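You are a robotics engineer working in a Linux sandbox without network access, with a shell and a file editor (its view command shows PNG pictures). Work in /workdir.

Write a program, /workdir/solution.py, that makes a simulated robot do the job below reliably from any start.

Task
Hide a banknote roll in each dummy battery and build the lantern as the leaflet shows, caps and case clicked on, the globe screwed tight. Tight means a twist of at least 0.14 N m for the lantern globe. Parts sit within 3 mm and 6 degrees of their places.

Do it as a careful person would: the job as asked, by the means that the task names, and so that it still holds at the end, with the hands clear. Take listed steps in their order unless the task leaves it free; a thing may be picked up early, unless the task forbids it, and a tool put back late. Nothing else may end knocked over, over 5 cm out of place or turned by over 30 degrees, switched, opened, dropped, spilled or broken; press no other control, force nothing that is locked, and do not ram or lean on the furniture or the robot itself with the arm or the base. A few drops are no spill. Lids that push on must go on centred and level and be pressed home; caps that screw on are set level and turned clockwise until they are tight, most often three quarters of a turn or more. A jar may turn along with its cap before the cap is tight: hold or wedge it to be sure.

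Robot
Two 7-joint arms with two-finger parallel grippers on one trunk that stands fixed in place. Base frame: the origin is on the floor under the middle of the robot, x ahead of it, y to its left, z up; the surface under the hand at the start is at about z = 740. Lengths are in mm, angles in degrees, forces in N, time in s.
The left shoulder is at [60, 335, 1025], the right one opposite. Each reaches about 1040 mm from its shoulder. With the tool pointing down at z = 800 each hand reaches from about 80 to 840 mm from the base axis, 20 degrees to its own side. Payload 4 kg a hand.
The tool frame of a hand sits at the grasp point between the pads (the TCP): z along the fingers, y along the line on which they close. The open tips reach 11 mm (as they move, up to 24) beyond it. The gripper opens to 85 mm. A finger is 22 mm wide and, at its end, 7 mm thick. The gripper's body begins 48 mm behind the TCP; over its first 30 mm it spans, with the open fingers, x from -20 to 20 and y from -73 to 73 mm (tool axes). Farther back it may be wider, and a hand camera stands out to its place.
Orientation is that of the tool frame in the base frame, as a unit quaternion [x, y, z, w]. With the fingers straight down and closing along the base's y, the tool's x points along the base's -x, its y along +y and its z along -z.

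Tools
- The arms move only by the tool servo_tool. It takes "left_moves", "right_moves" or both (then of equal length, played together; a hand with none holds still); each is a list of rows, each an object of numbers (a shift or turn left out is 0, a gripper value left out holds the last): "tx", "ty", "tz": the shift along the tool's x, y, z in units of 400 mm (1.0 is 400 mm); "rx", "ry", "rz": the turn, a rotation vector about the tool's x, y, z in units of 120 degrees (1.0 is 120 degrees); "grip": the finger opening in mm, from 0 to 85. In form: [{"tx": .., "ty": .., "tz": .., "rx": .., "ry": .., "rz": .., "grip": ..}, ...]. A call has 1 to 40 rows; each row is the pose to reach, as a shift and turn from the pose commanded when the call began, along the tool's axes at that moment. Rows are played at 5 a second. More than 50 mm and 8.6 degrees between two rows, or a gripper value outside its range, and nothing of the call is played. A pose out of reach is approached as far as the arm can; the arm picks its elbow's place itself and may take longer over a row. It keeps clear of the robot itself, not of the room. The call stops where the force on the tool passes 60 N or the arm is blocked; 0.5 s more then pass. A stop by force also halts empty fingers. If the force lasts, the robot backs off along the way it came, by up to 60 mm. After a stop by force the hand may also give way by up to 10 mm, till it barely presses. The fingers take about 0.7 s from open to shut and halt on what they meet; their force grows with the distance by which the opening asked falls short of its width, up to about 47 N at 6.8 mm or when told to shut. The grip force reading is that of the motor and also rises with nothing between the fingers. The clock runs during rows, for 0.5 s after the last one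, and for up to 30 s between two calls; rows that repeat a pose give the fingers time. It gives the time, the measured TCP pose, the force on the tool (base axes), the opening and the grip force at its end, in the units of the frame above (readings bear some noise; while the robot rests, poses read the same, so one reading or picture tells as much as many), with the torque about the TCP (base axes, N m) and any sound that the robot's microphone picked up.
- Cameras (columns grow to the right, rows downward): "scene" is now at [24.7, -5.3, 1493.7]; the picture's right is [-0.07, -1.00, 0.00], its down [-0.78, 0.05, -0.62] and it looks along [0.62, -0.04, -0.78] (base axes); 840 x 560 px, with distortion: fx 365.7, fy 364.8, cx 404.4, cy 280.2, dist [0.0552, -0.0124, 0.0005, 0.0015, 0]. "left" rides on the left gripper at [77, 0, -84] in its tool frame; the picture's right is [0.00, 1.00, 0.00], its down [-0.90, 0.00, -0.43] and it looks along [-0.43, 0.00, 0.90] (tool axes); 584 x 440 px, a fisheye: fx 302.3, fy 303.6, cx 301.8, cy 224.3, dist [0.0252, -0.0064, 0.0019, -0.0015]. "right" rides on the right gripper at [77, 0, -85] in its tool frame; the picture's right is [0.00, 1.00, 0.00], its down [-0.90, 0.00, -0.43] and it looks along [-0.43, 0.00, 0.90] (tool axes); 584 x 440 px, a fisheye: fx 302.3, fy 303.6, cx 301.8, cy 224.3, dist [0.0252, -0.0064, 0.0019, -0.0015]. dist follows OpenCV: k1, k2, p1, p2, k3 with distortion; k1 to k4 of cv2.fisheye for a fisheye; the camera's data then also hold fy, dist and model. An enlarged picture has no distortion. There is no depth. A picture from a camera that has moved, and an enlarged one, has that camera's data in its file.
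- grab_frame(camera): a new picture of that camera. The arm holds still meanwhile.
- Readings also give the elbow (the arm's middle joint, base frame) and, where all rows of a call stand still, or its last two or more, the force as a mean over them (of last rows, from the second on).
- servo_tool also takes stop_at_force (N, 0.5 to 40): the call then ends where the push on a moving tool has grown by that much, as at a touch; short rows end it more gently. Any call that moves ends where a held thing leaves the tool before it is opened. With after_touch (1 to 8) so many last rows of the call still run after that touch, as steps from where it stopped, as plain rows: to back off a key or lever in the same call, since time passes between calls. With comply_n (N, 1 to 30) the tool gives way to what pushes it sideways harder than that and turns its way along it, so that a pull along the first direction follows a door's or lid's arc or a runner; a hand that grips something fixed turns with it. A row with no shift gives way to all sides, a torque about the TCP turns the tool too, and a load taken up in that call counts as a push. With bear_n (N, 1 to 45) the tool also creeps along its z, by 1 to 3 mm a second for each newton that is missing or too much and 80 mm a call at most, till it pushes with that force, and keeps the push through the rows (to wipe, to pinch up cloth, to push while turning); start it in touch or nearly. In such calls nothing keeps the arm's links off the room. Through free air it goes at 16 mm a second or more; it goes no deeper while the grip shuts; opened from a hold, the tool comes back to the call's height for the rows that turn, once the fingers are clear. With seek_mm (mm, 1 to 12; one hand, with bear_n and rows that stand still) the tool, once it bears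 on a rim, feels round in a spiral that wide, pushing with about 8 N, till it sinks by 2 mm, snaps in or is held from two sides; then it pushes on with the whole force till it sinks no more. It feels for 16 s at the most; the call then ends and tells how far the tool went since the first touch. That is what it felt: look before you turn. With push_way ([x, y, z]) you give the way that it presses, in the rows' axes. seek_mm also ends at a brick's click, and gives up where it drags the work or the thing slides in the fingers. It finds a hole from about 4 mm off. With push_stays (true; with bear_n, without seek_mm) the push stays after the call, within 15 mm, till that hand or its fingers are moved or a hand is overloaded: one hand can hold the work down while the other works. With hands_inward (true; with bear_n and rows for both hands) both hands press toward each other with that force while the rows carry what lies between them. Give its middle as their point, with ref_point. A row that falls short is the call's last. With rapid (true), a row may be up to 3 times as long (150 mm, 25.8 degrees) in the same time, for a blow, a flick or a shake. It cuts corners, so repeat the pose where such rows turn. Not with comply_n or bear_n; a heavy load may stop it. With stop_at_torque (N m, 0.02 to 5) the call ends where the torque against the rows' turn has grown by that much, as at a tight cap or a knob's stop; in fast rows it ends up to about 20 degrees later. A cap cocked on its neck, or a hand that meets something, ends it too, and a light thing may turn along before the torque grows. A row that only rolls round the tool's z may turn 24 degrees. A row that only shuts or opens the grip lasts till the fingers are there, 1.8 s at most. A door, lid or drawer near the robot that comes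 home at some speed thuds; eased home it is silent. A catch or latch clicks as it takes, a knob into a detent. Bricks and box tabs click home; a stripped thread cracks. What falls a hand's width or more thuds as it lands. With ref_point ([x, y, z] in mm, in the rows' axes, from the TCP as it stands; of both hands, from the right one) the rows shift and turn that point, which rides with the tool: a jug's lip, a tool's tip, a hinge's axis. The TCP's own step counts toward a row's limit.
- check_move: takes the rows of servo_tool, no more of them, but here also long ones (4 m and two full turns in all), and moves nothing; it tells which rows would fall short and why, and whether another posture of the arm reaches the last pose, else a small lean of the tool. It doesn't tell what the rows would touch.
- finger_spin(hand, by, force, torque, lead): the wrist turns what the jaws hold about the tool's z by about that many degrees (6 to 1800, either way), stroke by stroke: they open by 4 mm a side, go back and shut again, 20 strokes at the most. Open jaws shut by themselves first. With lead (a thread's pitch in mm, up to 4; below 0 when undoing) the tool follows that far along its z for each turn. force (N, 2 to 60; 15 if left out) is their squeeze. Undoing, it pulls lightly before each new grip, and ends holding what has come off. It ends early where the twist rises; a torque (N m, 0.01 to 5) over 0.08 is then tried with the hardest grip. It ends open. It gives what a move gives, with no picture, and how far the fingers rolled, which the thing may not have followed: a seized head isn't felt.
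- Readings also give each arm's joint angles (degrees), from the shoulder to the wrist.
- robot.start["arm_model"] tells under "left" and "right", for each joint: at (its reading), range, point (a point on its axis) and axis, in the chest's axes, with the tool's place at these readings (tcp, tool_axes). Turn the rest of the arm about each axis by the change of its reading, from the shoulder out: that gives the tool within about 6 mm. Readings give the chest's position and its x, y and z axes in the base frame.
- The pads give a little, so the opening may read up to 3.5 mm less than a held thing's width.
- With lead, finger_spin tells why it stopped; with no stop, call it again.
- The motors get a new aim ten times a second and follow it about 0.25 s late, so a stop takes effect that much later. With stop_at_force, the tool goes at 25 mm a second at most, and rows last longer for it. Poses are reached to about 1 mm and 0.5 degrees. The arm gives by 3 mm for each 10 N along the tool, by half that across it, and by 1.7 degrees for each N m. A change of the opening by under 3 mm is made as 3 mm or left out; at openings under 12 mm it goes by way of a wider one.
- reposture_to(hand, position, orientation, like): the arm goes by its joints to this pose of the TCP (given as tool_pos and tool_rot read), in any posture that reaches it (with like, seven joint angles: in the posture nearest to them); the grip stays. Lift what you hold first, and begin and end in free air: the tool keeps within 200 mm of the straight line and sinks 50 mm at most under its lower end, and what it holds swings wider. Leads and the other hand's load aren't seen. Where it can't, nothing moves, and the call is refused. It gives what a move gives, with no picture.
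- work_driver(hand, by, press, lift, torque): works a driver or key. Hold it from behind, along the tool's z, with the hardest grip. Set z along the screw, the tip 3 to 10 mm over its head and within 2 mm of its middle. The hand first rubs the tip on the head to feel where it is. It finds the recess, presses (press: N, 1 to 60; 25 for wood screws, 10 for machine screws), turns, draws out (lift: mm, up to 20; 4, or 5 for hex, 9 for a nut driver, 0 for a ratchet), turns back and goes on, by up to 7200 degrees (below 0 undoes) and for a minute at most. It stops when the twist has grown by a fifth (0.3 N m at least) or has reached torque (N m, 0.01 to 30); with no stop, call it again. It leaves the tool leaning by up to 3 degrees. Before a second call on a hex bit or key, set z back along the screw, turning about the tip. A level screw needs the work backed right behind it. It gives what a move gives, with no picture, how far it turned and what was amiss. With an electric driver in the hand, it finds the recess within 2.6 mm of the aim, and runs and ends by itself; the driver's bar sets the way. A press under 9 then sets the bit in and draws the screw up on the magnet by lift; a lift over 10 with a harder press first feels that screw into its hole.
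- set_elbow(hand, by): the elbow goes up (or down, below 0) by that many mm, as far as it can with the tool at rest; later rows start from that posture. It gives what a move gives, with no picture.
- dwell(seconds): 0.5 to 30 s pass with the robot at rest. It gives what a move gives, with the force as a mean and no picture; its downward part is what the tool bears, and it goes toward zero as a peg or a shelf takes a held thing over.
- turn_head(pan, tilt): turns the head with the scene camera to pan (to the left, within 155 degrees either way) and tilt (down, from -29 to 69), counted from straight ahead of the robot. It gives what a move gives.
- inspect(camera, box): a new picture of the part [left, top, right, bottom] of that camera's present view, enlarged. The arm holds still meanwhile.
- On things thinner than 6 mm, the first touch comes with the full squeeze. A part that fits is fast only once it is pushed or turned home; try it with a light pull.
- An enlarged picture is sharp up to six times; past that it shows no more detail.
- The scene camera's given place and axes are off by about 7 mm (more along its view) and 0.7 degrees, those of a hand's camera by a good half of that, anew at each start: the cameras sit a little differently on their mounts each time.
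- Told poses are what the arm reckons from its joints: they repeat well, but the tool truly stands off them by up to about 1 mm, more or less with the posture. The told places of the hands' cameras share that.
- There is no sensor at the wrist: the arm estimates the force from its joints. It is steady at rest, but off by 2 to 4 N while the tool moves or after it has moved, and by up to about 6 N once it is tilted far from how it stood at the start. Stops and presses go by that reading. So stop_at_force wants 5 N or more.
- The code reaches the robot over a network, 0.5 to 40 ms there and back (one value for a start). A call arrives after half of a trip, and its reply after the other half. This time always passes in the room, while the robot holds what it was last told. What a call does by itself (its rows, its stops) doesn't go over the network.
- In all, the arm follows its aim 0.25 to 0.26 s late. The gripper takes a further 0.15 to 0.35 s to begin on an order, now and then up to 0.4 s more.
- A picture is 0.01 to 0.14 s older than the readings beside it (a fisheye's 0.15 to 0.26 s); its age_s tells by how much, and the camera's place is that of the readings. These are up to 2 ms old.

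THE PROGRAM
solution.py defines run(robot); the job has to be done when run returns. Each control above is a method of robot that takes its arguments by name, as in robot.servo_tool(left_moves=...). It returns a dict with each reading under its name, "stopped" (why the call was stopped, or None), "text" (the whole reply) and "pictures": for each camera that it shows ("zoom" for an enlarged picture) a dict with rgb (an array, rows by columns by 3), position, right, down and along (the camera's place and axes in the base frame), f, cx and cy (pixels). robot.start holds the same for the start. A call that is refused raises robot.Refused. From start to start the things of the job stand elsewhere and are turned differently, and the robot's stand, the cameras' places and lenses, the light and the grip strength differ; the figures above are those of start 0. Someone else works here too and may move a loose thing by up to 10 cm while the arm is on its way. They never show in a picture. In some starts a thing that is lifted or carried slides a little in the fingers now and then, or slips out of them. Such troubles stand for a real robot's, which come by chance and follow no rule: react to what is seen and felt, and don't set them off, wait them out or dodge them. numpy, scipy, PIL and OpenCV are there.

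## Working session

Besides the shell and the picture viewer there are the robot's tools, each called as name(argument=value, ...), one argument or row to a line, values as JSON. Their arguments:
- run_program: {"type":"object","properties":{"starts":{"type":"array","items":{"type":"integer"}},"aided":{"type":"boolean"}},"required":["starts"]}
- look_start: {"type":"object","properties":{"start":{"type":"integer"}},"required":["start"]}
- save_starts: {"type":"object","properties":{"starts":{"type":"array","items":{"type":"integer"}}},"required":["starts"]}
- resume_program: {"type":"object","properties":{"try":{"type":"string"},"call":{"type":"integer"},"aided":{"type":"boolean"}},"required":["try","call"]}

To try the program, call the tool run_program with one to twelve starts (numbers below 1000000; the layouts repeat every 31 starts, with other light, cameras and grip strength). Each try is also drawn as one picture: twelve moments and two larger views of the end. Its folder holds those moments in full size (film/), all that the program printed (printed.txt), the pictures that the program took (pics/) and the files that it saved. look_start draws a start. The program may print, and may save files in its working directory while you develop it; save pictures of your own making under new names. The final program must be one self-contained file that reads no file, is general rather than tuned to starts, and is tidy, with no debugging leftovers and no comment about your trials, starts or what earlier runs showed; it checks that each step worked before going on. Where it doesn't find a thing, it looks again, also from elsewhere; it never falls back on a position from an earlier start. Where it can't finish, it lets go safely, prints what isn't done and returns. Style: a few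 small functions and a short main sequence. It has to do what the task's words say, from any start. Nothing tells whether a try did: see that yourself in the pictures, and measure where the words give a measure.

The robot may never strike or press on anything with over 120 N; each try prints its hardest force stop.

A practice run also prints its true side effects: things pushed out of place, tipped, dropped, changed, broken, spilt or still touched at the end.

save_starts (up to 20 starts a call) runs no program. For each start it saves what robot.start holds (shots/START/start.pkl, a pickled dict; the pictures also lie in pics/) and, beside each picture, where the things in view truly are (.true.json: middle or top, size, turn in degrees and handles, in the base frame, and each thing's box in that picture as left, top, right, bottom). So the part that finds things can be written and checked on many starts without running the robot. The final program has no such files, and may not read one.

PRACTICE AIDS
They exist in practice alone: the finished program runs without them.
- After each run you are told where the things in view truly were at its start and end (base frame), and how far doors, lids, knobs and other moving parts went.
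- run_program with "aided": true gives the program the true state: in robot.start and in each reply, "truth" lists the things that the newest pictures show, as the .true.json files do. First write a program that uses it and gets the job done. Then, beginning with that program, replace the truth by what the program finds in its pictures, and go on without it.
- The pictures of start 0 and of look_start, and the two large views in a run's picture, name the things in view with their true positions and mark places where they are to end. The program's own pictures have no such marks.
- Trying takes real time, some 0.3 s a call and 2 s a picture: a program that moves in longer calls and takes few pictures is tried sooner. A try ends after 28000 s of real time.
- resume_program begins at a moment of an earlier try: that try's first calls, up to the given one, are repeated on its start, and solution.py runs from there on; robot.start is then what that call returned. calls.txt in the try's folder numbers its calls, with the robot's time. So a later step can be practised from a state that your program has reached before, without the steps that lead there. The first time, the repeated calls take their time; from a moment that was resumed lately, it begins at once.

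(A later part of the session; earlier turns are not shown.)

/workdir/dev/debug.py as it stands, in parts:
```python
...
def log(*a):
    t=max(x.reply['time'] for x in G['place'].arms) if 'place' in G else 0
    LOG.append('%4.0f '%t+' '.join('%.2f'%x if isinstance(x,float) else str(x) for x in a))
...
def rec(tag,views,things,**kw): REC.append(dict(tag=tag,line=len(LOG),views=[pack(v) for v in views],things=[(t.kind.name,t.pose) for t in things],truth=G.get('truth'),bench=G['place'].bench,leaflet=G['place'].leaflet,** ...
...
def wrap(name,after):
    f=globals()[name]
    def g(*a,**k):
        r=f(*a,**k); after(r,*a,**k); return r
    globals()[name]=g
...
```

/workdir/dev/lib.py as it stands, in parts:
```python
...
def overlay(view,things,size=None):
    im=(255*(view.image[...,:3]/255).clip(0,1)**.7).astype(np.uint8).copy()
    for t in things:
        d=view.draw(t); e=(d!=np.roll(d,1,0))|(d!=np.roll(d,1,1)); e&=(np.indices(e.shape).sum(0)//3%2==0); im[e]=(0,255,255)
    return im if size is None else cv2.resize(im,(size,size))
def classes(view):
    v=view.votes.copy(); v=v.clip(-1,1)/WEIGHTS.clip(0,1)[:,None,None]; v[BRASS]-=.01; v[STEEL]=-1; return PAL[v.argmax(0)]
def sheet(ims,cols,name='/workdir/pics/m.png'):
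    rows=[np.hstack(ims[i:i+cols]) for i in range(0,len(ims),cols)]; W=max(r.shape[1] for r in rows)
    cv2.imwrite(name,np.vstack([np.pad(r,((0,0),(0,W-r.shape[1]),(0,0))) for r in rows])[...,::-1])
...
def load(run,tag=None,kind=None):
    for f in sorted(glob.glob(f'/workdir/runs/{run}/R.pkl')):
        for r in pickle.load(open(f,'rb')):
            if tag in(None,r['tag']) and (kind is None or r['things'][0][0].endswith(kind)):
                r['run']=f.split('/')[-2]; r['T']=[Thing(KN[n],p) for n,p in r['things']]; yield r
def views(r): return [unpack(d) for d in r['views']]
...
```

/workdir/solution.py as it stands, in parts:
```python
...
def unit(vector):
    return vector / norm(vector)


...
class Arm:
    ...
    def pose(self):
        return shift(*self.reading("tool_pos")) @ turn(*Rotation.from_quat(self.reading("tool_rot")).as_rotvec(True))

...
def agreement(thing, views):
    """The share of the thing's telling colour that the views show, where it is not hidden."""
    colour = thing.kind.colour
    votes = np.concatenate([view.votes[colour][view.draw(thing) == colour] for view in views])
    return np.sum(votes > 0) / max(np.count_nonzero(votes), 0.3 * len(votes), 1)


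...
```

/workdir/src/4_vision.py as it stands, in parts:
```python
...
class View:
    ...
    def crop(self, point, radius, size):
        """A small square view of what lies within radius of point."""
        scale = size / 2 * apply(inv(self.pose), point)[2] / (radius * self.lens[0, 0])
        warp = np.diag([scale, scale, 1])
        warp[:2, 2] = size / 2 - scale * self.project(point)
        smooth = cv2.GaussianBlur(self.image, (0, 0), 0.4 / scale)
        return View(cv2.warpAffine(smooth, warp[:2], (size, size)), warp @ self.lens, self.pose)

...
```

```bash
cd /workdir && head -20 runs/060_start635842/log.txt | cut -c1-220; cat dev/seq.py; python3 dev/seq.py 060_start635842 129 160 | cut -c1-200; cat src/6_plan.py
```

```text
   0    #3 set_elbow [177.1, 364.0, 1428.0] left hand out of reach, approached as far as the arm can: row 1
  19    #6 set_elbow [130.1, 393.2, 1435.0] left hand out of reach, approached as far as the arm can: row 1
  59 cal 6 [ 2.4  0.1 -3.6] [ 0.1 -0.3 -0.4] [658.8 -49.8 756. ] 0.03
  67    #56 set_elbow [178.0, 389.0, 1424.9] left hand out of reach, approached as far as the arm can: row 1
  99 cal 6 [ 1.8  3.2 -1.1] [ 0.6 -0.1  0.1] [658.3 -50.  756. ] -0.00
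 108 spot #89 8 of 8 ['banknote roll[764.3 -84.2 772.5] tilt 0 ERR [11.3 -1.2 -7.5]/0 y-134']
 129  measure globe [522.2 -33.5 776.6] tilt 90 ERR [-0.8 -0.5  1.6]/90 y165 h142 agree 0.86
 129  plan right turn slant 60 yaw 322>315 [478.5 -10.  740. ] tilt 0
 145    #112 servo_tool  stopped in row 10 (right hand): the held thing left the tool; the commanded pose is now the measured one
 147 PRINT Trying again: a part has slipped out of the fingers.
 151    #117 servo_tool  heard: thud, thud, thud, thud
 157 spot #119 7 of 8 []
 157 spot #120 0 of 1 []
 170 spot #125 0 of 1 []
 176 spot #130 0 of 1 []
 183 spot #135 1 of 1 ['globe[ 701.8 -176.2  776.6] tilt 90 ERR [1899.8  818.8  748.6]/88 y-144']
 196  measure globe [ 702.2 -163.5  772.1] tilt 108 ERR [1900.2  831.5  744.1]/88 y-144 h-20 agree 0.95
 204 spot #152 7 of 8 ['banknote roll[764.  -84.2 772.5] tilt 0 ERR [11.  -1.2 -7.5]/0 y-134']
 204 spot #153 0 of 1 []
 228  measure battery [574.5  48.5 777. ] tilt 0 ERR [ 0.5 -0.5  0. ]/0 y-108 h8 agree 0.91
import itertools,sys
d,a,b=sys.argv[1],float(sys.argv[2]),float(sys.argv[3])
L=[l.split() for l in open(f'runs/{d}/calls.txt') if l[0].isdigit()]
L=[l for l in L if a<float(l[1])<b]
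print(' '.join((lambda g:('%s(%s@%s)'%(k[0].upper() if k!='set' else 'ELB',g[0][0],g[0][1].split('.')[0]) if k in('ins','rep','set') else k[0])+(str(len(g)) if len(g)>1 else ''))(list(g)) for k,g in itertools.groupby(L,key=lambda l:l[3][:3])))
s I(102@129) s c s2 I(107@139) s3 c s4 c s2 I(119@156)


# ---------------------------------------------------------------- planning

def tip_reach(opening):
    """How far the fingertips stand out beyond the grasp point."""
    return np.sqrt(57.15 ** 2 - (opening / 2 - 5.2) ** 2) - 32.8


@lru_cache
def hand_points(shut, opening):
    """Points that fill the hand and the space that its fingers sweep, in the tool frame."""
    tip, half = tip_reach(shut), opening / 2
    boxes = [((-11, 11), (shut / 2, half + 7.5), (tip - 38, tip)), ((-11, 11), (half, half + 14), (tip - 38, tip - 7)),
             ((-20, 20), (half, half + 31), (-78, tip - 38)), ((-38, 38), (0, 60), (-78, -48)),
             ((38, 97), (0, 25), (-110, -68)), ((-68, -38), (0, 25), (-120, -75)),
             ((-48, 48), (0, 48), (-200, -78)), ((-58, 58), (0, 58), (-360, -200))]
    points = np.vstack([list(product(*(np.linspace(*span, 6) for span in box))) for box in boxes])
    return np.vstack([points, points * [1, -1, 1]])


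def taking(hold):
    return hand_points(hold.width, hold.opening)


def leaving(hold):
    return hand_points(hold.width, hold.width + 10)


class Relief:
    """The heights of all that is on the table: as they are, and widened by growing margins."""
    MARGINS = 2, 6, 12, 24

    def __init__(self, bench, leaflet, things):
        board = [outline(0, 0, *BOARD_SIZE[::-1])] + [outline(8, 19, y=ring) for ring in (125, 200)]
        slope = [outline(2 * back + 16, 0, LEAFLET + 20, 100) + [96 + back, 0, 0] for back in range(0, 132, 4)]
        solids = [*apply(bench @ BOARD, board), *apply(leaflet, slope)]
        solids += [hull for thing in things for hull in apply(thing.pose, thing.kind.hulls)]
        self.bench = bench
        self.heights = np.full((700, 600), bench[2, 3] + TABLE, np.float32)
        for solid in sorted(solids, key=lambda solid: solid[:, 2].max()):
            cv2.fillConvexPoly(self.heights, cv2.convexHull(self.cells(solid)), solid[:, 2].max())
        self.widened = np.stack([cv2.dilate(self.heights, self.disc(margin)) for margin in self.MARGINS])

    @staticmethod
    def cells(points):
        return (np.asarray(points)[..., :2] / 2 + [0.5, 350.5]).clip(0, [599, 699]).astype(np.int32)

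    @staticmethod
    def disc(radius):
        return cv2.getStructuringElement(cv2.MORPH_ELLIPSE, (radius + 1, radius + 1))

    def clearance(self, points):
        """For each margin, how far the points could sink."""
        columns, rows = self.cells(points).T
        return (points[:, 2] - self.widened[:, rows, columns]).min(axis=1)

    def above(self, arm, pose, points):
        """The pose, raised as far as is needed to keep points in its frame clear of everything."""
        return arm.eased(shift(z=max(0, 14 - self.clearance(apply(pose, points))[2])) @ pose)

    def arch(self, arm, corners, points):
        """A way through the corners: straight up, on over everything, straight down."""
        poses = corners[:1] + arm.route(corners, 24)
        needs = np.array([max(0, 20 - self.clearance(apply(pose, points))[-1]) for pose in poses])
        rows = np.arange(len(poses))
        rises = [np.max(needs - 15 * (np.abs(rows - row) - 1).clip(0)) for row in rows]
        poses = [arm.eased(shift(z=rise) @ pose) for rise, pose in zip(rises, poses)]
        return arm.route([corners[0], poses[0]]) + poses + arm.route([poses[-1], poses[-1], corners[-1]])

    def free_spots(self, near):
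        """Level places with room around them, in front of the jig; the nearest first."""
        disc = self.disc(36)
        level = cv2.dilate(self.heights, disc) == cv2.erode(self.heights, disc)
        places = apply(self.bench, list(product(range(-200, 1, 20), range(-240, 241, 20), [0])))
        spots = [shift(*place[:2], self.heights[row, column])
                 for place, (column, row) in zip(places, self.cells(places)) if level[row, column]]
        chosen = []
        for spot in sorted(spots, key=lambda spot: norm(spot[:3, 3] - near)):
            chosen += [spot] * all(gap(spot, other)[0] > 75 for other in chosen)
        return chosen

    def cost(self, arm, pose, points):
        """How awkward it is to bring a hand down to a pose; infinite if it cannot be done."""
        ahead, aside, _ = apply(pose, [0, 0, -arm.HAND])
        crossing = max(0, -arm.side * aside) / max(120, ahead - 350)
        if pose[2, 2] > 0.2 or crossing > 1:
            return np.inf
        gaps = self.clearance(apply(pose, points))
        if gaps[0] < 1 or arm.wall_gap(pose) < 95:
            return np.inf
        strain = (arm.strain(pose) + arm.strain(arm.eased(shift(z=max(0, 30 - gaps[-1])) @ pose))) / 2
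        mishaps = sum(gap(pose, old)[0] < 30 and norm(rotvec(inv(pose) @ old)) < 20 for old in arm.mishaps)
        crowding, lean = (gaps[1:] < 1) @ [1.5, 0.5, 0.1], 2 * (1 + pose[2, 2] + pose[2, 1] ** 2)
        return crowding + lean + crossing ** 2 + strain + mishaps


@dataclass(eq=False)
class Transfer:
    """A way to take a thing and put it somewhere."""
    arm: Arm
    thing: Thing
    hold: Hold
    grip: np.ndarray         # the tool in the thing's frame
    goal: np.ndarray

    @property
    def load(self):
        """Points on the thing, in the tool frame."""
        return Thing(self.thing.kind, inv(self.grip)).points

    @property
    def gripped(self):
        return abs(self.arm.reading("grip_width") - self.hold.width) < 3.5


def grips(hold):
    for side, slant in product(hold.sides, hold.slants):
        height = hold.low + np.abs([np.cos(np.radians(slant)), np.sin(np.radians(slant))]) @ [hold.past, 11]
        height = height if abs(slant) <= 90 else hold.reverse
        yield shift(z=height) @ downward(side, slant) @ turn(z=hold.twist) @ shift(z=hold.past - tip_reach(hold.width))


def easiest_transfer(arms, relief, thing, hold, goals):
    """The least awkward way to take the thing to one of the goals, if there is any."""
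    picks = [(relief.cost(arm, thing.pose @ grip, taking(hold)), arm, grip) for grip in grips(hold) for arm in arms]
    picks = sorted((pick for pick in picks if pick[0] < np.inf), key=lambda pick: pick[0])
    best, least = None, np.inf
    for (cost, arm, grip), goal in product(picks, goals):
        cost += abs(arm.yaw(goal @ grip) - arm.yaw(thing.pose @ grip)) / 400 + gap(thing.pose, goal)[0] / 600
        if cost < least and (cost := cost + relief.cost(arm, goal @ grip, leaving(hold))) < least:
            best, least = Transfer(arm, thing, hold, grip, goal), cost
    return best


def resting_poses(kind, rest, spots, relief):
    """The ways in which a part has room on the spots, standing or lying as rest says."""
    poses = (spot @ turn(z=angle) @ rest for spot in spots for angle in ANY_HEADING)
    return [pose for pose in poses if relief.clearance(Thing(kind, pose).points)[2] > -1]


def plan(arms, relief, thing, seat):
    """A transfer into the seat; failing that, one that stands the thing up or lays it where it is easier to take."""
    def into_seat(pose):
        seats = [seat @ turn(z=angle) for angle in kind.headings]
        return easiest_transfer(arms, relief, Thing(kind, pose), kind.fitting, seats)

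    def onto(goals, pose):
        ends = [pose, pose @ kind.upside_down] if kind is ROLL else [pose]
        transfers = (easiest_transfer(arms, relief, Thing(kind, end), hold, goals)
                     for hold, end in product(kind.turning, ends))
        return next(filter(None, transfers), None)

    def lay(beds):
        return onto([bed @ turn(z=angle) for bed in beds for angle in kind.headings], thing.pose)

    kind = thing.kind
    if transfer := into_seat(thing.pose):
        return transfer
    spots = list(islice(filter(into_seat, relief.free_spots(np.average([thing.middle, WORKTOP], 0, [1, 3]))), 6))
    standing, lying = (resting_poses(kind, rest, spots, relief) for rest in (np.eye(4), kind.lying))
    if kind is CASE:                                                      # the fingers need room at its flat sides
        standing = [pose for pose in standing if into_seat(pose @ shift(x=5)) and into_seat(pose @ shift(x=-5))]
    handy = (bed for bed in lying[:24] if onto(standing[:12], bed))      # from these it can be stood up
    return onto(standing, thing.pose) or lay(handy) or lay(lying)
```

```bash
cd /workdir && cat src/3_arm.py src/2_parts.py
```

```text
# ---------------------------------------------------------------- arms

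class Arm:
    UPPER_ARM, FOREARM, HAND = 420.8, 314.4, 309.5
    STIFFNESS = 1.5          # N per mm

    def __init__(self, robot, name, sounds):
        self.robot, self.name, self.sounds, self.reply = robot, name, sounds, robot.start
        self.side = 1 if name == "left" else -1
        self.shoulder = np.array([60, 335 * self.side, 1025])
        self.middle_yaw = 180 - 35 * self.side
        self.home = shift(430, 330 * self.side - 30, 1120) @ downward(self.middle_yaw)
        self.camera = Camera(robot, name, self)
        self.wall = 500                        # taken to be close by until the bench is found
        self.mishaps = []                      # poses that gave trouble

    def call(self, control, **arguments):
        self.reply = getattr(self.robot, control)(**arguments)
        self.sounds += re.findall("snap|click|pop", self.reply["text"].partition("heard:")[2].partition("\n")[0])

    def reading(self, name):
        return self.reply[f"{self.name}_{name}"]

    @property
    def pose(self):
        return shift(*self.reading("tool_pos")) @ turn(*Rotation.from_quat(self.reading("tool_rot")).as_rotvec(True))

    @property
    def parked(self):
        return gap(self.pose, self.home)[0] < 20

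    def height_over(self, pose):
        return self.pose[2, 3] - pose[2, 3]

    def yaw(self, pose):
        """The heading of a tool pose, counted within the wrist's range."""
        ahead, aside, _ = apply(pose, [0, 0, -self.HAND]) - self.shoulder
        middle = 180 + np.degrees(np.arctan2(aside, ahead)) - 7 * self.side
        return (heading(pose) - middle + 180) % 360 - 180 + middle

    def joint_places(self, pose, swing=20):
        """Where elbow and wrist are for a tool pose, with the elbow swung outward from its highest place."""
        wrist = apply(pose, [0, 0, -self.HAND])
        span, way = norm(wrist - self.shoulder), unit(wrist - self.shoulder)
        aside = apply(turn(*-swing * self.side * way), unit(UP - way * way[2]))
        along = min(1, (self.UPPER_ARM ** 2 - self.FOREARM ** 2 + span ** 2) / (2 * span * self.UPPER_ARM))
        return np.array([self.shoulder + self.UPPER_ARM * (along * way + np.sqrt(1 - along ** 2) * aside), wrist])

    def wall_gap(self, pose):
        """How near the wall elbow or wrist may get. The elbow swings out for a low wrist or a hand that points in."""
        height = apply(pose, [0, 0, -self.HAND])[2] - self.shoulder[2]
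        return self.wall - self.joint_places(pose, min(90, 55 - height / 14 - 45 * self.side * pose[1, 2]))[:, 1].max()

    def posture(self, pose):
        """The joint angles for a tool pose."""
        elbow, wrist = self.joint_places(pose)
        upper, fore = unit(elbow - self.shoulder), unit(wrist - elbow)
        hinge = unit(np.cross(upper, fore))
        shoulder = np.c_[np.cross(hinge, upper), hinge, upper]
        hand = np.c_[np.cross(hinge, fore), hinge, fore].T @ (pose @ turn(z=180))[:3, :3]
        first, last = Rotation.from_matrix([shoulder, hand]).as_euler("ZYZ", degrees=True)
        mirror = [-self.side, 1, self.side, 1, self.side, 1, self.side]
        return np.r_[first, np.degrees(np.arccos(upper @ fore)), last] * mirror

    def strain(self, pose):
        """About 0 for an easy pose, 1 or more near the joints' ends, infinite beyond them."""
        if not 275 < norm(apply(pose, [0, 0, -self.HAND]) - self.shoulder) < 731:
            return np.inf
        used = np.abs(self.posture(pose)[3:] - [75, 0, 62, 0]) / [68, 140, 52, 168]
        return np.inf if used.max() > 1 else np.sum(used ** 4)

    def eased(self, pose):
        """The pose, leant a little about the grasp point if the arm is too short for it."""
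        span = apply(pose, [0, 0, -self.HAND]) - self.shoulder
        lean = np.clip(norm(span) - 718, 0, 40) / 5 * np.cross(pose[:3, 2], unit(span))
        return placed(pose[:3, 3], turn(*lean) @ pose)

    def aims(self, point, yaw):
        """Poses that point down at a point, leaning more or less toward the shoulder."""
        axis = unit(np.cross(point - self.shoulder, UP))
        return [shift(*point) @ turn(*lean * axis) @ downward(yaw) for lean in (-25, 0, 15, 30)]

    def line(self, start, end, step=40):
        """Poses from start to end, each within one row of the last, turning the way that the wrist can."""
        swing = self.yaw(end) - self.yaw(start)
        rest = rotvec(inv(turn(z=swing) @ start) @ end)
        way = end[:3, 3] - start[:3, 3]
        count = int(max(norm(way) / step, norm(swing * start[2, :3] + rest) / 7, np.hypot(swing, norm(rest)) / 7)) + 1
        return [placed(start[:3, 3] + t * way, turn(z=t * swing) @ start @ turn(*t * rest))
                for t in np.arange(1, count + 1) / count]

    def route(self, corners, step=30):
        """Poses along straight lines through the corners, with a short rest at each."""
        return [pose for start, end in zip(corners, corners[1:]) for pose in self.line(start, end, step) + [end]]

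    def rows(self, poses):
        rows, last, back = [], np.zeros(3), inv(self.pose)
        for pose in poses:
            step = back @ pose
            angle = rotvec(step)
            last = angle - 360 * unit(angle) if norm(angle - last) > 180 else angle
            rows.append(dict(zip(("tx", "ty", "tz", "rx", "ry", "rz"), np.r_[step[:3, 3] / 400, last / 120].tolist())))
        return {f"{self.name}_moves": rows}

    def can_follow(self, poses):
        every = len(poses) // 40 + 1
        return "fall short" not in self.robot.check_move(**self.rows(poses[::-every][::-1]))["text"]

    def mind_wall(self):
        """Raises the elbow if it is near the wall; gives the distance that it has then."""
        if self.wall - self.reading("elbow")[1] < 150:
            with suppress(self.robot.Refused):
                self.call("set_elbow", hand=self.name, by=200)
        return self.wall - self.reading("elbow")[1]

    def follow(self, poses, **options):
        """Plays the poses, few at a time while the elbow is near the wall; False if the robot stopped on the way."""
        while poses:
            room = self.mind_wall()
            count = 40 if options else int(np.clip((room - 90) / 25, 2, 40))
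            self.call("servo_tool", **self.rows(poses[:count]), **options)
            if self.reply["stopped"]:
                return False
            poses = poses[count:]
        return True

    def move(self, pose, step=40, **options):
        return self.follow(self.line(self.pose, pose, step), **options)

    def go_home(self):
        """Goes by the joints to the usual posture, if the hand is high enough and the robot finds a way."""
        if self.pose[2, 3] > WORKTOP[2] + 230:
            self.mind_wall()
            with suppress(self.robot.Refused):
                self.call("reposture_to", hand=self.name, position=self.home[:3, 3].tolist(),
                          orientation=Rotation.from_matrix(self.home[:3, :3]).as_quat().tolist(),
                          like=self.posture(self.home).tolist())

    def grip(self, opening):
        self.call("servo_tool", **{f"{self.name}_moves": [{"grip": opening}]})

    def push(self, force, wobble=0, **options):
        """Presses down with a force, going round in a small circle if asked, and eases off again."""
        circle = [shift(*wobble * turn(z=angle)[:3, 0]) @ self.pose for angle in range(0, 361, 45)]
        down = (-self.pose[2, :3]).tolist()
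        self.follow([self.pose, *circle, self.pose], bear_n=min(force, 45), push_way=down, **options)
        if force > 45:
            self.move(shift(z=(45 - force) / self.STIFFNESS) @ self.pose, 2)
        self.move(shift(z=max(0, self.reading("ft_force")[2] - 5) / self.STIFFNESS) @ self.pose, 10)


# ---------------------------------------------------------------- parts

PALE, DARK, GREEN, GOLD, PINK, BRASS, STEEL, RED, WHITE = range(1, 10)
WEIGHTS = np.float32([1, 1, 0.6, 1, 3, 1, 1, 3, 1, 1])  # how much each of these colours tells
WORKTOP = 530, 0, 740                        # the table in front of the robot
TWIST = 0.4                                  # N m, well over what counts as tight
TABLE = -16                                  # the table's height in the bench frame
WALL = 635                                   # on the left, in the bench frame
BOARD, BOARD_SIZE = shift(-10, 0, -8), (130, 280)
LEAFLET = 210                                # half of its width; it leans back by half of its height
JIG_RIM = 40.75, 58.75
ANY_SLANT, ANY_HEADING, HALF_TURNS = range(-150, 151, 15), range(0, 360, 30), range(0, 360, 180)


def outline(z, radius, flat_y=0, flat_x=0, y=0):
    """A level circle, drawn out into a rounded rectangle by the flats."""
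    angles = np.radians(np.concatenate([np.linspace(a, a + 90, 10) for a in (0, 90, 180, 270)]))
    corners = np.repeat([[1, 1], [-1, 1], [-1, -1], [1, -1]], 10, axis=0) * [flat_x, flat_y] + [0, y]
    return np.c_[corners + radius * np.c_[np.cos(angles), np.sin(angles)], np.full(len(angles), z)]


@dataclass(eq=False)
class Hold:
    """A family of grips on a part."""
    width: float
    low: float                                   # how far the pads stay from the part's far end
    past: float                                  # how far the fingertips go past the part's axis
    slants: range = range(-30, 31, 10)           # between the fingers and that axis
    reverse: float = 0                           # where fingers that come from below cross that axis
    sides: range = range(0, 360, 15)             # around that axis
    twist: float = 0                             # 90 to close along that axis

    @property
    def opening(self):
        return self.width + 20


@dataclass(eq=False)
class Kind:
    name: str
    colour: int          # the colour by which it is spotted
    pieces: list         # colour, (z, radius, flats) of the lower outline, the same of the upper one
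    fitting: Hold = None
    turning: tuple = ()
    headings: range = ANY_HEADING                # how it may be turned in its seat

    @cached_property
    def hulls(self):
        return np.array([np.vstack([outline(*piece[1]), outline(*piece[-1])]) for piece in self.pieces])

    @cached_property
    def length(self):
        return self.hulls[..., 2].max()

    @cached_property
    def radius(self):
        return self.hulls[..., 0].max()

    @cached_property
    def reach(self):
        return norm(self.hulls - [0, 0, self.length / 2], axis=2).max()

    @cached_property
    def lying(self):
        return shift(-self.length / 2, 0, self.radius) @ turn(y=90)

    @cached_property
    def upside_down(self):
        return shift(z=self.length) @ turn(y=180)


@dataclass(eq=False)
class Thing:
    kind: Kind
    pose: np.ndarray

    @property
    def middle(self):
        return apply(self.pose, [0, 0, self.kind.length / 2])

    @property
    def points(self):
        return apply(self.pose, self.kind.hulls).reshape(-1, 3)

    def moved(self, way):
        return Thing(self.kind, shift(*way) @ self.pose)


def by_ends(length, past):
    return Hold(length, length / 2 - 11, past, range(-90, 91, 180), twist=90)


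JIG = Kind("jig", PALE, [(PALE, (0, 0, 62.5, 44.5)), (DARK, (0.01, 0, 55, 37))])
JIG_ON_BOARD = Kind("jig", PALE, [(RED, (-8, 0, 75, 57)), *JIG.pieces])
SOCKETS = Kind("sockets", DARK, [(DARK, (0, 20, 20), (26, 20, 20))])
PARTS_BOARD = Kind("parts board", RED, [(RED, (0, 0, 273.5, 123.5))])
BATTERY = Kind("battery", GOLD, [
    (DARK, (0, 17), (43, 17)), (GOLD, (43, 17), (50.5, 17)), (WHITE, (50.5, 17), (51.5, 17)),
    (WHITE, (51.5, 15), (58, 15)), (PALE, (58.01, 15)), (DARK, (58.02, 13))],
    Hold(34, 28, 10), (Hold(34, 22, 7, ANY_SLANT, 22), Hold(34, 13, 2.5, ANY_SLANT, 30), by_ends(58, 2)))
ROLL = Kind("banknote roll", PINK, [(DARK, (-0.01, 1.8)), (PINK, (0, 12), (65, 12)), (DARK, (65.01, 1.8))],
            Hold(24, 48, 8), (Hold(24, 30, 2.5, ANY_SLANT, 28), Hold(24, 1, 2.5, ANY_SLANT, 12), by_ends(65, -3)))
CAP = Kind("cap", BRASS, [(BRASS, (0, 17), (20, 17)), (STEEL, (20.5, 4.5), (22, 4))],
           Hold(34, 6.5, 8), (Hold(34, 3, 6, ANY_SLANT, 7), Hold(34, 3, 2.5, ANY_SLANT, 7), by_ends(22, 2)))
CASE = Kind("case", GREEN, [
    (GREEN, (0, 23.5, 19.5), (80, 23.5, 19.5)), (DARK, (80, 16), (90, 16)), (GOLD, (90, 6), (116, 5.5))],
    Hold(47, 56, 12, range(1), sides=range(90, 360, 180)), (Hold(32, 81.5, 11, range(-100, 101, 10), 97),), HALF_TURNS)
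GLOBE = Kind("globe", GREEN, [
    (GREEN, (0, 23), (12, 23)), (GREEN, (12, 27.2), (15, 27.2)), (WHITE, (15, 27.2), (58, 27.2)),
    (GREEN, (58, 28.6), (63, 28.6)), (GREEN, (63, 28.6), (71, 11)), (WHITE, (83, 1.8, 6), (87, 1.8, 1)),
    (WHITE, (75, 1.8, 0, 0, -9), (83, 1.8, 0, 0, -7)), (WHITE, (75, 1.8, 0, 0, 9), (83, 1.8, 0, 0, 7))],
    Hold(57, 43, 17, range(1)), (Hold(54, 17, 11, ANY_SLANT, 34), Hold(54, 22, 3, ANY_SLANT, 34)), HALF_TURNS)


@dataclass
class Step:
    """A picture of the leaflet."""
    kind: Kind
    places: tuple            # along the foot
    home: float              # the height of the part when it is home
    loose: float             # how much higher it is let go
    slack: float             # how much higher still it may stop and yet have entered its seat
    shoulder: float          # the height on the part at which fingertips press it
    spread: float            # and their opening
    clicks: bool = False


PAIR, SINGLE = (-19.6, 19.6), (0,)
STEPS = [Step(BATTERY, PAIR, home=4, loose=0, slack=12, shoulder=58, spread=16),
         Step(ROLL, PAIR, home=7, loose=9, slack=12, shoulder=65, spread=0),
         Step(CAP, PAIR, home=56, loose=1, slack=4, shoulder=22, spread=0, clicks=True),
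         Step(CASE, SINGLE, home=4, loose=1, slack=12, shoulder=80, spread=46, clicks=True),
         Step(GLOBE, SINGLE, home=84, loose=8, slack=2, shoulder=67, spread=40)]
```

```bash
cd /workdir && cat src/4_vision.py src/5_find.py; cat dev/tm.py
```

```text
# ---------------------------------------------------------------- pictures

def told_pose(picture):
    pose = np.eye(4)
    pose[:3] = np.transpose([picture[key] for key in ("right", "down", "along", "position")])
    return pose


def colour_votes(rgb):
    """For each colour and pixel a vote from -1 (not that colour) to 1."""
    red, green, blue = cv2.split(np.log(rgb + 4))
    warm, cool, light = red - green, blue - green, rgb.max(axis=2)
    grey = np.minimum(0.2 - np.abs(warm), cool + 0.3) / 0.06
    margins = {
        PALE: [grey, (light - 55) / 15],
        WHITE: [grey + 0.5, 0 * grey + 0.05],        # says little, for the table looks the same
        DARK: [(46 - light) / 12 + 2 * grey.clip(0, 1), (warm + 0.22) / 0.06],
        GREEN: [(-0.17 - warm) / 0.06, (-0.12 - cool) / 0.06],
        GOLD: [(-0.33 - cool) / 0.12, (warm + 0.1) / 0.06, (0.6 - warm) / 0.15, (light - 35) / 10],
        PINK: [(warm - 0.1) / 0.06, (cool - 0.25 * warm + 0.1) / 0.05, (light - 35) / 10],
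        BRASS: [(-0.3 - cool) / 0.12, (warm + 0.1) / 0.06, (light - 25) / 10],
        STEEL: [(cool + 0.45) / 0.12, (0.25 - warm) / 0.06],
        RED: [(warm - 0.25) / 0.06, (0.03 - cool) / 0.05, (cool + 0.27) / 0.1]}
    return np.stack([0 * warm] + [np.min(margins[colour], axis=0).clip(-1, 1) for colour in sorted(margins)])


class View:
    """An undistorted picture. Its fourth channel tells how much each pixel counts."""

    def __init__(self, image, lens, pose):
        self.image, self.lens, self.pose = image, lens, pose
        self.matrix = lens @ inv(pose)[:3]

    @cached_property
    def votes(self):
        return colour_votes(self.image[..., :3]) * self.image[..., 3] * WEIGHTS[:, None, None]

    def project(self, points):
        pixels = apply(self.matrix, points)
        return pixels[..., :2] / np.maximum(pixels[..., 2:], 10)

    def cast(self, pixels, height):
        """Where the rays through pixels come down to a height."""
        rays = np.insert(np.asarray(pixels, float), 2, 1, axis=-1) @ inv(self.matrix[:, :3]).T
        return self.pose[:3, 3] + rays * (height - self.pose[2, 3]) / rays[..., 2:]

    def brightness(self, points, channel=1):
        smooth = cv2.GaussianBlur(self.image[..., channel], (0, 0), 1)
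        return cv2.remap(smooth, self.project(points).astype(np.float32), None, cv2.INTER_LINEAR)

    def crop(self, point, radius, size):
        """A small square view of what lies within radius of point."""
        scale = size / 2 * apply(inv(self.pose), point)[2] / (radius * self.lens[0, 0])
        warp = np.diag([scale, scale, 1])
        warp[:2, 2] = size / 2 - scale * self.project(point)
        smooth = cv2.GaussianBlur(self.image, (0, 0), 0.4 / scale)
        return View(cv2.warpAffine(smooth, warp[:2], (size, size)), warp @ self.lens, self.pose)

    def draw(self, thing):
        """The colour that each pixel would have from the thing; 0 beside it."""
        hulls = thing.kind.hulls
        pixels = (16 * self.project(apply(thing.pose, hulls))).round().astype(np.int32)
        eye = (self.pose[:3, 3] - thing.pose[:3, 3]) @ thing.pose[:3, 2]
        drawing = np.zeros(self.image.shape[:2], np.uint8)
        for piece in np.argsort(np.minimum(eye - hulls[:, 0, 2], hulls[:, -1, 2] - eye)):
            cv2.fillConvexPoly(drawing, cv2.convexHull(pixels[piece]), thing.kind.pieces[piece][0], shift=4)
        return drawing

    def support(self, thing):
        """The votes of the pixels that the thing would cover."""
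        drawing = self.draw(thing).ravel()
        covered = np.flatnonzero(drawing)
        return self.votes.reshape(len(self.votes), -1)[drawing[covered], covered]

    def without(self, things):
        """This view without the pixels that the things explain."""
        image = self.image.copy()
        for drawing in map(self.draw, things):
            for colour in np.unique(drawing[drawing > 0]):
                image[widen(drawing == colour, 3) & (self.votes[colour] > -0.5), 3] = 0
        return View(image, self.lens, self.pose)

    def learn(self, thing):
        """Adapts the votes to the colours that this picture has on the thing and around it."""
        drawing = self.draw(thing)
        red, green, blue = cv2.split(np.log(self.image[..., :3] + 4))
        codes = np.stack([(red + green - 3) * 3.5, (red - green + 0.7) * 14, (blue - green + 1.6) * 14], axis=2)
        codes = codes.astype(int).clip(0, 31) @ [1024, 32, 1]
        for colour in np.unique(drawing[drawing > 0]):
            inside = drawing == colour
            own, other = (np.bincount(codes[mask], minlength=32 ** 3) / (mask.sum() + 1)
                          for mask in (inside, widen(inside, 10) & ~inside))
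            learnt = ((own - other) / (own + other + 1e-3))[codes] * self.image[..., 3]
            self.votes[colour] = 0.3 * self.votes[colour] + 0.7 * WEIGHTS[colour] * learnt


def widen(mask, pixels):
    return cv2.dilate(mask.astype(np.uint8), np.ones((2 * pixels + 1,) * 2)) > 0


class Camera:
    def __init__(self, robot, name, arm=None):
        self.robot, self.name, self.arm = robot, name, arm
        self.first = robot.grab_frame(camera=name)["pictures"][name]
        self.mount = inv(self.carrier) @ told_pose(self.first)
        self.error, self.gains = np.eye(4), np.ones(3)

    @property
    def carrier(self):
        return self.arm.pose if self.arm else np.eye(4)

    def shoot(self, point, radius):
        """An enlarged view of what lies within radius of point."""
        square = np.array(list(product((-1, 0, 1), (-1, 0, 1), [0])))
        rays = apply(inv(self.carrier @ self.mount), point) + radius * square
        sideways = norm(rays[:, :2], axis=1, keepdims=True) + 1e-9
        angles = np.arctan2(sideways, rays[:, 2:]).clip(0, 0.9)
        pixels = rays[:, :2] / sideways * self.first["f"] * (angles if self.arm else np.tan(angles))
        pixels = np.clip(pixels + [self.first["cx"], self.first["cy"]], 0, self.first["rgb"].shape[1::-1])
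        box = np.r_[pixels.min(axis=0), pixels.max(axis=0)].round().tolist()
        zoom = self.robot.inspect(camera=self.name, box=box)["pictures"]["zoom"]
        lens = np.array([[zoom["f"], 0, zoom["cx"]], [0, zoom["f"], zoom["cy"]], [0, 0, 1]])
        image = np.insert(zoom["rgb"] * self.gains, 3, 1, axis=2).astype(np.float32)
        return View(image, lens, told_pose(zoom) @ self.error)

    def balance(self, view):
        """Evens out colour cast and exposure by the parts board, which is the reddest large thing in view."""
        colours = cv2.blur(view.image[..., :3], (7, 7)).reshape(-1, 3) + 4
        tints = np.log(colours / colours[:, 1:2])
        board = np.abs(tints[:, 0] - np.percentile(tints[:, 0], 96)) < 0.15
        level = np.median(colours[board, 1])
        self.gains *= np.exp([0.42, 0, -0.05] - np.median(tints[board], axis=0)) * np.clip(level, 58, 82) / level


# ---------------------------------------------------------------- finding things

def score(thing, views):
    return sum(view.support(thing).sum() for view in views)


def agreement(thing, views):
    """The share of the thing's telling colour that the views show, where it is not hidden."""
    colour = thing.kind.colour
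    votes = np.concatenate([view.votes[colour][view.draw(thing) == colour] for view in views])
    return np.sum(votes > 0) / max(np.count_nonzero(votes), 0.3 * len(votes), 1)


def fit(thing, views, steps):
    """Moves a thing to where it best matches the views. steps: the first shifts and turns to try; 0 holds an axis."""
    pivot = shift(*thing.middle)
    local, moves = inv(pivot) @ thing.pose, np.diag(steps)[np.nonzero(steps)]

    def moved(amounts):
        move = amounts @ moves
        return Thing(thing.kind, pivot @ shift(*move[:3]) @ turn(*move[3:]) @ local)

    simplex = np.eye(len(moves) + 1, len(moves), -1)
    options = dict(initial_simplex=simplex, maxfev=40 * len(moves), xatol=0.02, fatol=np.inf)
    return moved(minimize(lambda x: -score(moved(x), views), simplex[0], method="Nelder-Mead", options=options).x)


def refine(thing, views, steps):
    """Fits from coarse to fine."""
    for size, scale in (100, 1), (200, 0.4), (300, 0.15):
        crops = [view.crop(thing.middle, 1.15 * thing.kind.reach + 4, size) for view in views]
        for crop in crops if size > 100 else []:
            crop.learn(thing)
        for sign in 1, -0.6:
            thing = fit(thing, crops, sign * scale * np.array(steps))
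    return thing


def slide(thing, crop):
    """Slides a thing from the middle of a crop to the place at its height that matches best."""
    drawing = crop.draw(thing)
    scores = sum(cv2.filter2D(crop.votes[colour], -1, np.float32(drawing == colour), borderType=cv2.BORDER_CONSTANT)
                 for colour in np.unique(drawing[drawing > 0]))
    return thing.moved(crop.cast(cv2.minMaxLoc(scores)[3], thing.middle[2]) - thing.middle)


def guesses(kind, view, place):
    """How a part would best rest near a place on the floor: upright, lying either way, and upside down."""
    def best(poses):
        things = [Thing(kind, shift(*place) @ pose) for pose in poses]
        crop = view.crop(things[0].middle, kind.reach + 30, 72)
        return max((slide(thing, crop) for thing in things), key=lambda thing: score(thing, [crop]))

    yield best(turn(z=angle) for angle in (range(0, 180, 20) if kind.headings is HALF_TURNS else [0]))
    yield (lying := best(turn(z=angle) @ kind.lying for angle in range(0, 360, 20)))
    yield best(turn(z=heading(lying.pose) + angle) @ kind.lying for angle in (160, 180, 200))
    if kind in (BATTERY, CAP):
        yield best([kind.upside_down])


def inside_board(point, bench):
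    """How far within the board's edge a point is."""
    return np.min(BOARD_SIZE - np.abs(apply(inv(bench @ BOARD), point)[:2]))


def floor_under(point, bench):
    return np.r_[point[:2], bench[2, 3] + (BOARD[2, 3] if inside_board(point, bench) > 0 else TABLE)]


def possible(thing, leaflet):
    """False for a thing that would be within the table or the leaflet, as the pictures on the leaflet would."""
    back, aside, height = apply(inv(leaflet), thing.points).T
    return height.min() > -12 and not np.any((height / 2 + 15 < back) & (back < 200) & (np.abs(aside) < LEAFLET - 15))


def sightings(kind, view, bench, leaflet):
    """The places on the table where the view shows the part's colour."""
    points = view.cast(np.argwhere(view.votes[kind.colour] > 0.3)[:, ::-1], bench[2, 3] + kind.length / 3)
    ahead, aside, _ = apply(inv(bench), points).T
    back, along, _ = apply(inv(leaflet), points).T
    printed = (back > -10) & (np.abs(along) < LEAFLET + back / 2)
    points = points[(np.abs(ahead) < 440) & (np.abs(aside) < WALL) & ~printed]
    cells, members, counts = np.unique(points[:, :2] // 40, axis=0, return_inverse=True, return_counts=True)
    return [floor_under(points[members.ravel() == cell].mean(axis=0), bench)
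            for cell in np.argsort(-counts)[:10] if counts[cell] > 8]


def spot(kinds, view, bench, leaflet, seated):
    """The loose parts that a view shows, roughly placed. seated: parts as they would be if they fell into a seat."""
    things = []
    for kind in kinds:
        found = [thing for place in sightings(kind, view, bench, leaflet) for thing in guesses(kind, view, place)]
        found += [thing for thing in seated if thing.kind is kind]
        found = [thing for thing in found if possible(thing, leaflet) and agreement(thing, [view]) > 0.25]
        if not found:
            continue
        upright = 1 if kind is GLOBE else 1.5        # in doubt a part stands, for then it needs the most room
        best = max(found, key=lambda thing: score(thing, [view]) * (upright if tilt(thing.pose) < 45 else 1))
        best = fit(best, [view.crop(best.middle, kind.reach + 10, 100)], [2, 2, 0, 0, 0, 8])
        if agreement(best, [view]) > 0.35:
            things.append(best)
            view = view.without([best])
    return things


def loosen(guess, views):
    """Lets a guess that suits the first view rise and tilt until it suits them all."""
    risen = [guess.moved(rise * unit(views[0].pose[:3, 3] - guess.middle)) for rise in range(0, 121, 10)]
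    guess = max(risen, key=lambda thing: sum(view.support(thing).clip(0).sum() for view in views[1:]))
    crops = [view.crop(guess.middle, guess.kind.reach + 15, 80) for view in views]
    return fit(fit(guess, crops, [3, 3, 6, 0, 0, 0]), crops, [2, 2, 2, 8, 8, 8])


def settle(thing, views, bench):
    """Takes a part that is almost flat on the floor to be quite so."""
    kind, pose = thing.kind, thing.pose
    if kind is ROLL and tilt(pose) > 90:
        pose = pose @ kind.upside_down
    if kind is ROLL and tilt(pose) < 30:             # its lower end is hard to tell from the board
        pose = shift(*apply(pose, kind.length * UP) - kind.length * UP)
    if kind is not CASE and tilt(pose) > 45:
        pose = pose @ turn(z=np.degrees(np.arctan2(-pose[2, 1], -pose[2, 0])))
    thing = Thing(kind, pose)
    for rest in np.eye(4), kind.lying, kind.upside_down:
        flat = Thing(kind, shift(*floor_under(thing.middle, bench)) @ turn(z=heading(pose)) @ rest)
        if norm(flat.middle - thing.middle) < 4.5 and gap(flat.pose, pose)[1] < 9:
            return refine(flat, views, [2, 2, 0, 0, 0, 6])
    return thing


def align_loop(globe, views):
    """Turns a standing globe about its axis to suit its loop, which shows as a grey bar on the green roof."""
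    disc = np.array([(x, y, 84) for x, y in product(np.arange(-15, 15.5, 0.5), repeat=2) if np.hypot(x, y) <= 15])
    points, roof, spread = apply(globe.pose, disc), apply(globe.pose, 63 * UP), 0
    for view in views:
        red, green = (view.brightness(points[None], channel)[0] + 4 for channel in (0, 1))
        on_roof = norm(view.cast(view.project(points), roof[2]) - roof, axis=1) < 25
        greyness = np.where(on_roof, red / green, np.median(red / green))
        bar = greyness > np.percentile(greyness, [50, 98]) @ [0.45, 0.55]
        spread += np.cov(disc.T, aweights=bar + 1e-9)
    angle = np.degrees(np.arctan2(2 * spread[0, 1], spread[0, 0] - spread[1, 1])) / 2
    return Thing(GLOBE, globe.pose @ turn(z=angle - 90))


def measure(guess, views, bench, seated):
    """The exact pose of a spotted part, from close views."""
    behind = floor_under(views[0].cast(views[0].project(guess.middle), bench[2, 3] + 15), bench)
    found = [guess, *guesses(guess.kind, views[0], behind)]
    found += [thing for thing in seated if norm(thing.middle - guess.middle) < 80]
    thing = max((loosen(thing, views) for thing in found), key=lambda thing: score(thing, views))
    thing = settle(refine(thing, views, [2, 2, 2, 6, 6, 6]), views, bench)
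    return align_loop(thing, views) if thing.kind is GLOBE and tilt(thing.pose) < 45 else thing


def find_board(view, height):
    """The rough pose of the bench, from the red board."""
    patches = cv2.findContours(np.uint8(view.votes[RED] > 0), cv2.RETR_EXTERNAL, cv2.CHAIN_APPROX_SIMPLE)[0]
    edge = view.cast(max(patches, key=cv2.contourArea)[:, 0], height)
    board = Thing(PARTS_BOARD, shift(*(edge.min(axis=0) + edge.max(axis=0)) / 2))
    for scale in 1, -0.3:
        board = fit(board, [view], scale * np.array([4, 4, 6, 0, 0, 1]))
    if agreement(board, [view]) < 0.5:
        raise Impasse("the parts board is not in sight")
    return board.pose @ inv(BOARD)


def find_leaflet(view, bench):
    """The pose of the leaflet's lower edge, from its white margins: the first bright line behind the board."""
    def contrast(pose, pairs):
        return np.diff(view.brightness(apply(pose, pairs))).mean()

    foot = [[(-3, y, 0), (6, y, 0)] for y in range(-160, 161, 8)]
    sides = [[(z / 2, side * (LEAFLET + y), z) for y in (6, -4)] for z in range(20, 120, 5) for side in (-1, 1)]
    lines = [bench @ shift(x, 0, TABLE) @ turn(z=angle) for x in range(134, 230, 2) for angle in range(-8, 9)]
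    line = max(lines, key=lambda pose: contrast(pose, foot) - 0.2 * pose[0, 3])
    return max((line @ shift(y=y) for y in range(-200, 201, 2)), key=lambda pose: contrast(pose, sides))


def find_jig(view, bench):
    jig = fit(Thing(JIG_ON_BOARD, bench), [view.crop(bench[:3, 3], 100, 60)], [4, 4, 0, 0, 0, 2])
    return refine(jig, [view], [3, 3, 6, 0, 0, 2]).pose


def rim_pixels(view, jig):
    """Pixels on the middle line of the jig's rim."""
    across = np.arange(-70, 71) / 10
    side = np.array([[[x, y, 0] for x in across] for y in range(-30, 31, 4)])
    points = np.vstack([apply(jig @ turn(z=90 * i) @ shift(JIG_RIM[i % 2]), side) for i in range(4)])
    slopes = np.gradient(cv2.blur(view.brightness(points), (5, 1)), axis=1)
    bands = slopes[:, :-75].clip(0) * -slopes[:, 75:]
    rows = np.flatnonzero(bands.max(axis=1) > 0.3 * np.median(bands.max(axis=1)))
    first = bands[rows].argmax(axis=1)
    return view.project(points[rows, first] / 2 + points[rows, first + 75] / 2)


def calibrate(views, bench):
    """The error of a hand's camera and the exact pose of the bench, from views of the jig from several sides."""
    def poses(x):
        return shift(*x[:3]) @ turn(*x[3:6]), bench @ shift(*x[6:8]) @ turn(z=x[8])

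    def misses(x, rims):
        error, jig = poses(x)
        points = [View(view.image, view.lens, inv(jig) @ view.pose @ error).cast(rim, 0)
                  for view, rim in zip(views, rims)]
        return np.r_[(np.abs(np.vstack(points)[:, :2]) - JIG_RIM).max(axis=1), x * [0.3, 0.3, 0.3, 4, 4, 4, 0, 0, 0]]

    seen = [find_jig(view, bench) for view in views]
    for _ in range(3):
        rims = [rim_pixels(view, jig) for view, jig in zip(views, seen)]
        result = least_squares(misses, np.zeros(9), args=[rims], loss="soft_l1", f_scale=0.5)
        error, jig = poses(result.x)
        seen = [view.pose @ inv(view.pose @ error) @ jig for view in views]
    if np.median(np.abs(result.fun)) > 1:
        raise Impasse("the views of the jig do not agree")
    return error, jig
exec(open('/workdir/dev/lib.py').read())
from multiprocessing import Pool
cv2.setNumThreads(1)
R=[];seen=set()
for r in load(sys.argv[1],'measure',sys.argv[2]):
    q=true(r,r['T'][0])
    if q is None or norm(q['centre']-r['place'])>70: continue
    k=(r['run'],tuple(np.round(np.array(q['centre'])/3)))
    if k not in seen: seen.add(k); R.append(r)
def one(i):
    r=R[i]
    V=views(r); K=r['T'][0].kind; st=[s for s in STEPS if s.kind is K][0]; t=measure(Thing(K,r.get('guess',shift(*r['place'])@shift(z=-K.length/2))),V,r['bench'],[Thing(K,r['bench']@shift(0,y,st.home)) for y in st.places]); q=true(r,t)
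    bad=norm((t.middle-q['centre'])*[1,1,.6])>2.2 or min(abs(tilt(t.pose)-q['tilt']),abs(180-tilt(t.pose)-q['tilt']) if K is ROLL else 99)>6
    return '%s %s %s tilt %.0f/%d %.2f'%(r['run'],K.name,(t.middle-q['centre']).round(1),tilt(t.pose),q['tilt'],agreement(t,V)),overlay(V[0].crop(t.middle,t.kind.reach+10,220),[t]),bad
O=Pool(2).map(one,range(len(R)),1); print(len(O)); O=[o for o in O if o[2]]
for o in O: print(o[0])
if O: sheet([o[1] for o in O],6)
```

```bash
cd /workdir && cat >> dev/debug.py <<'E'
def _chk(r,thing,views,steps):
    if list(steps)==[2,2,0,0,0,0]:
        d=r.middle-thing.middle
        log('  check',d,'across %.1f'%norm(np.cross(d,unit(views[0].pose[:3,3]-thing.middle))),'agree',float(agreement(r,views)),float(agreement(thing,views))); rec('check',views,[thing,r])
wrap('refine',_chk)
E
cat > dev/early.py <<'E'
_pick=pick
def pick(place,transfer):
    try: _pick(place,transfer)
    finally: raise RuntimeError('early exit')
E
cat src/*.py dev/debug.py dev/early.py > solution.py; cat dev/lib.py
```

```text
import glob,pickle,time,sys
for f in sorted(glob.glob('/workdir/src/*.py')): exec(compile(open(f).read(),f,'exec'))
np.set_printoptions(precision=2,suppress=True,linewidth=170)
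PAL=np.array([[0,0,0],[255,255,255],[70,70,70],[0,200,0],[255,220,0],[255,100,255],[200,100,0],[0,0,255],[150,30,30],[200,200,200]],np.uint8)
def overlay(view,things,size=None):
    im=(255*(view.image[...,:3]/255).clip(0,1)**.7).astype(np.uint8).copy()
    for t in things:
        d=view.draw(t); e=(d!=np.roll(d,1,0))|(d!=np.roll(d,1,1)); e&=(np.indices(e.shape).sum(0)//3%2==0); im[e]=(0,255,255)
    return im if size is None else cv2.resize(im,(size,size))
def classes(view):
    v=view.votes.copy(); v=v.clip(-1,1)/WEIGHTS.clip(0,1)[:,None,None]; v[BRASS]-=.01; v[STEEL]=-1; return PAL[v.argmax(0)]
def sheet(ims,cols,name='/workdir/pics/m.png'):
    rows=[np.hstack(ims[i:i+cols]) for i in range(0,len(ims),cols)]; W=max(r.shape[1] for r in rows)
    cv2.imwrite(name,np.vstack([np.pad(r,((0,0),(0,W-r.shape[1]),(0,0))) for r in rows])[...,::-1])
KIND={'battery':BATTERY,'roll':ROLL,'cap':CAP,'case':CASE,'globe':GLOBE}
KN={k.name:k for k in KIND.values()}
def unpack(d): return View(np.dstack([cv2.imdecode(d['jpg'],1)[...,::-1],cv2.imdecode(d['alpha'],0)/255]).astype(np.float32),d['lens'],d['pose'])
def load(run,tag=None,kind=None):
    for f in sorted(glob.glob(f'/workdir/runs/{run}/R.pkl')):
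        for r in pickle.load(open(f,'rb')):
            if tag in(None,r['tag']) and (kind is None or r['things'][0][0].endswith(kind)):
                r['run']=f.split('/')[-2]; r['T']=[Thing(KN[n],p) for n,p in r['things']]; yield r
def views(r): return [unpack(d) for d in r['views']]
def true(r,t):
    c=[q for q in r['truth'] or [] if q['name'].endswith(t.kind.name)]
    return min(c,key=lambda q:norm(q['centre']-t.middle)) if c else None
def raw_views(r):
    import json
    out=[]
    for v in views(r):
        best=None
        for f in glob.glob(f"/workdir/runs/{r['run']}/pics/*zoom.json"):
            j=json.load(open(f))
            if abs(j['f']-v.lens[0,0])<.2 and abs(j['cx']-v.lens[0,2])<.2 and norm(j['position']-v.pose[:3,3])<15:
                im=cv2.imread(f[:-4]+'png')[...,::-1].astype(np.float32)
                if im.shape[:2]==v.image.shape[:2]:
                    m=v.image[...,:3].max(2)<200; g=(v.image[...,:3][m].mean(0)+.5)/im[m].mean(0); e=np.abs(im*g-v.image[...,:3]).mean()
                    if best is None or e<best[0]: best=e,im*g,g
        out.append(View(np.dstack([best[1],v.image[...,3]]).astype(np.float32),v.lens,v.pose))
    return out
```

run_program(
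  starts=[704465],
  aided=true,
)

```text
start 704465: the program ran to its end; ended at 137 s after 104 calls; force stops 0; side effects: none; picture: runs/061_start704465/film.png
truly, at the start (base frame, mm): dummy battery middle [650.0, 209.0, 777.0], turned 137.0 degrees; pink banknote roll middle [621.0, 89.0, 780.0], turned -32.0 degrees; dummy battery middle [706.0, 39.0, 777.0], turned -21.0 degrees; pink banknote roll middle [684.0, 119.0, 780.0], turned -176.0 degrees; battery cap middle [488.0, 94.0, 759.0], turned -68.0 degrees; battery cap middle [719.0, 254.0, 759.0], turned 159.0 degrees; lantern case middle [670.0, -219.0, 771.0], turned -4.0 degrees; lantern globe middle [471.0, -12.0, 775.0], turned -140.0 degrees; lantern foot middle [608.0, 0.0, 765.0], turned -90.0 degrees; red parts board middle [598.0, 0.0, 748.0], turned -90.0 degrees
truly, at the end (base frame, mm): dummy battery middle [650.0, 209.0, 777.0], turned 137.0 degrees; pink banknote roll middle [621.0, 89.0, 780.0], turned -32.0 degrees; dummy battery middle [706.0, 39.0, 777.0], turned -21.0 degrees; pink banknote roll middle [684.0, 119.0, 780.0], turned -176.0 degrees; battery cap middle [488.0, 94.0, 759.0], turned -68.0 degrees; battery cap middle [719.0, 254.0, 759.0], turned 159.0 degrees; lantern case middle [670.0, -219.0, 771.0], turned -4.0 degrees; lantern globe middle [471.0, -12.0, 775.0], turned -140.0 degrees; red parts board middle [598.0, 0.0, 748.0], turned -90.0 degrees; lantern foot middle [608.0, 0.0, 765.0], turned -90.0 degrees; lantern leaflet middle [865.0, 41.0, 873.0], turned -87.0 degrees
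e RuntimeError('early exit')
             ^^^^^^^^^^^^^^^^^^^^^^^^^^^^^^^^
RuntimeError: early exit
```

```bash
cd /workdir && grep -v "#" runs/061_start704465/log.txt | head -7 | cut -c1-200; cat > dev/ck.py <<'E'
exec(open('/workdir/dev/lib.py').read())
ims=[]
for r in load(sys.argv[1],'check'):
    v=views(r)[0]; a,b=r['T']
    c=v.crop(a.middle,a.kind.reach+20,400)
    ims+=[overlay(c,[a]),overlay(c,[b]),classes(c)]
sheet(ims[:6],3)
E
python3 dev/ck.py '061*'
```

```text
  52 cal 6 [-0.8 -1.8  9.9] [-0.8  0.4 -0.2] [608.4  -0.8 756. ] -0.07
  89 cal 6 [ 1.4 -1.5 -0.6] [0.  0.5 0.1] [608.4   0.7 756. ] 0.22
 118  measure globe [471.3 -10.6 776.6] tilt 90 ERR [0.3 1.4 1.6]/90 y-140 h-138 agree 0.89
 118  plan left turn slant 60 yaw 42>45 [428.5 -80.3 740. ] tilt 0
 137   check [-2.7 -4.9  0. ] across 4.4 agree 0.89 0.81
 137 Traceback (most recent call last):
  File "solution.py", line 1355, in pick
```

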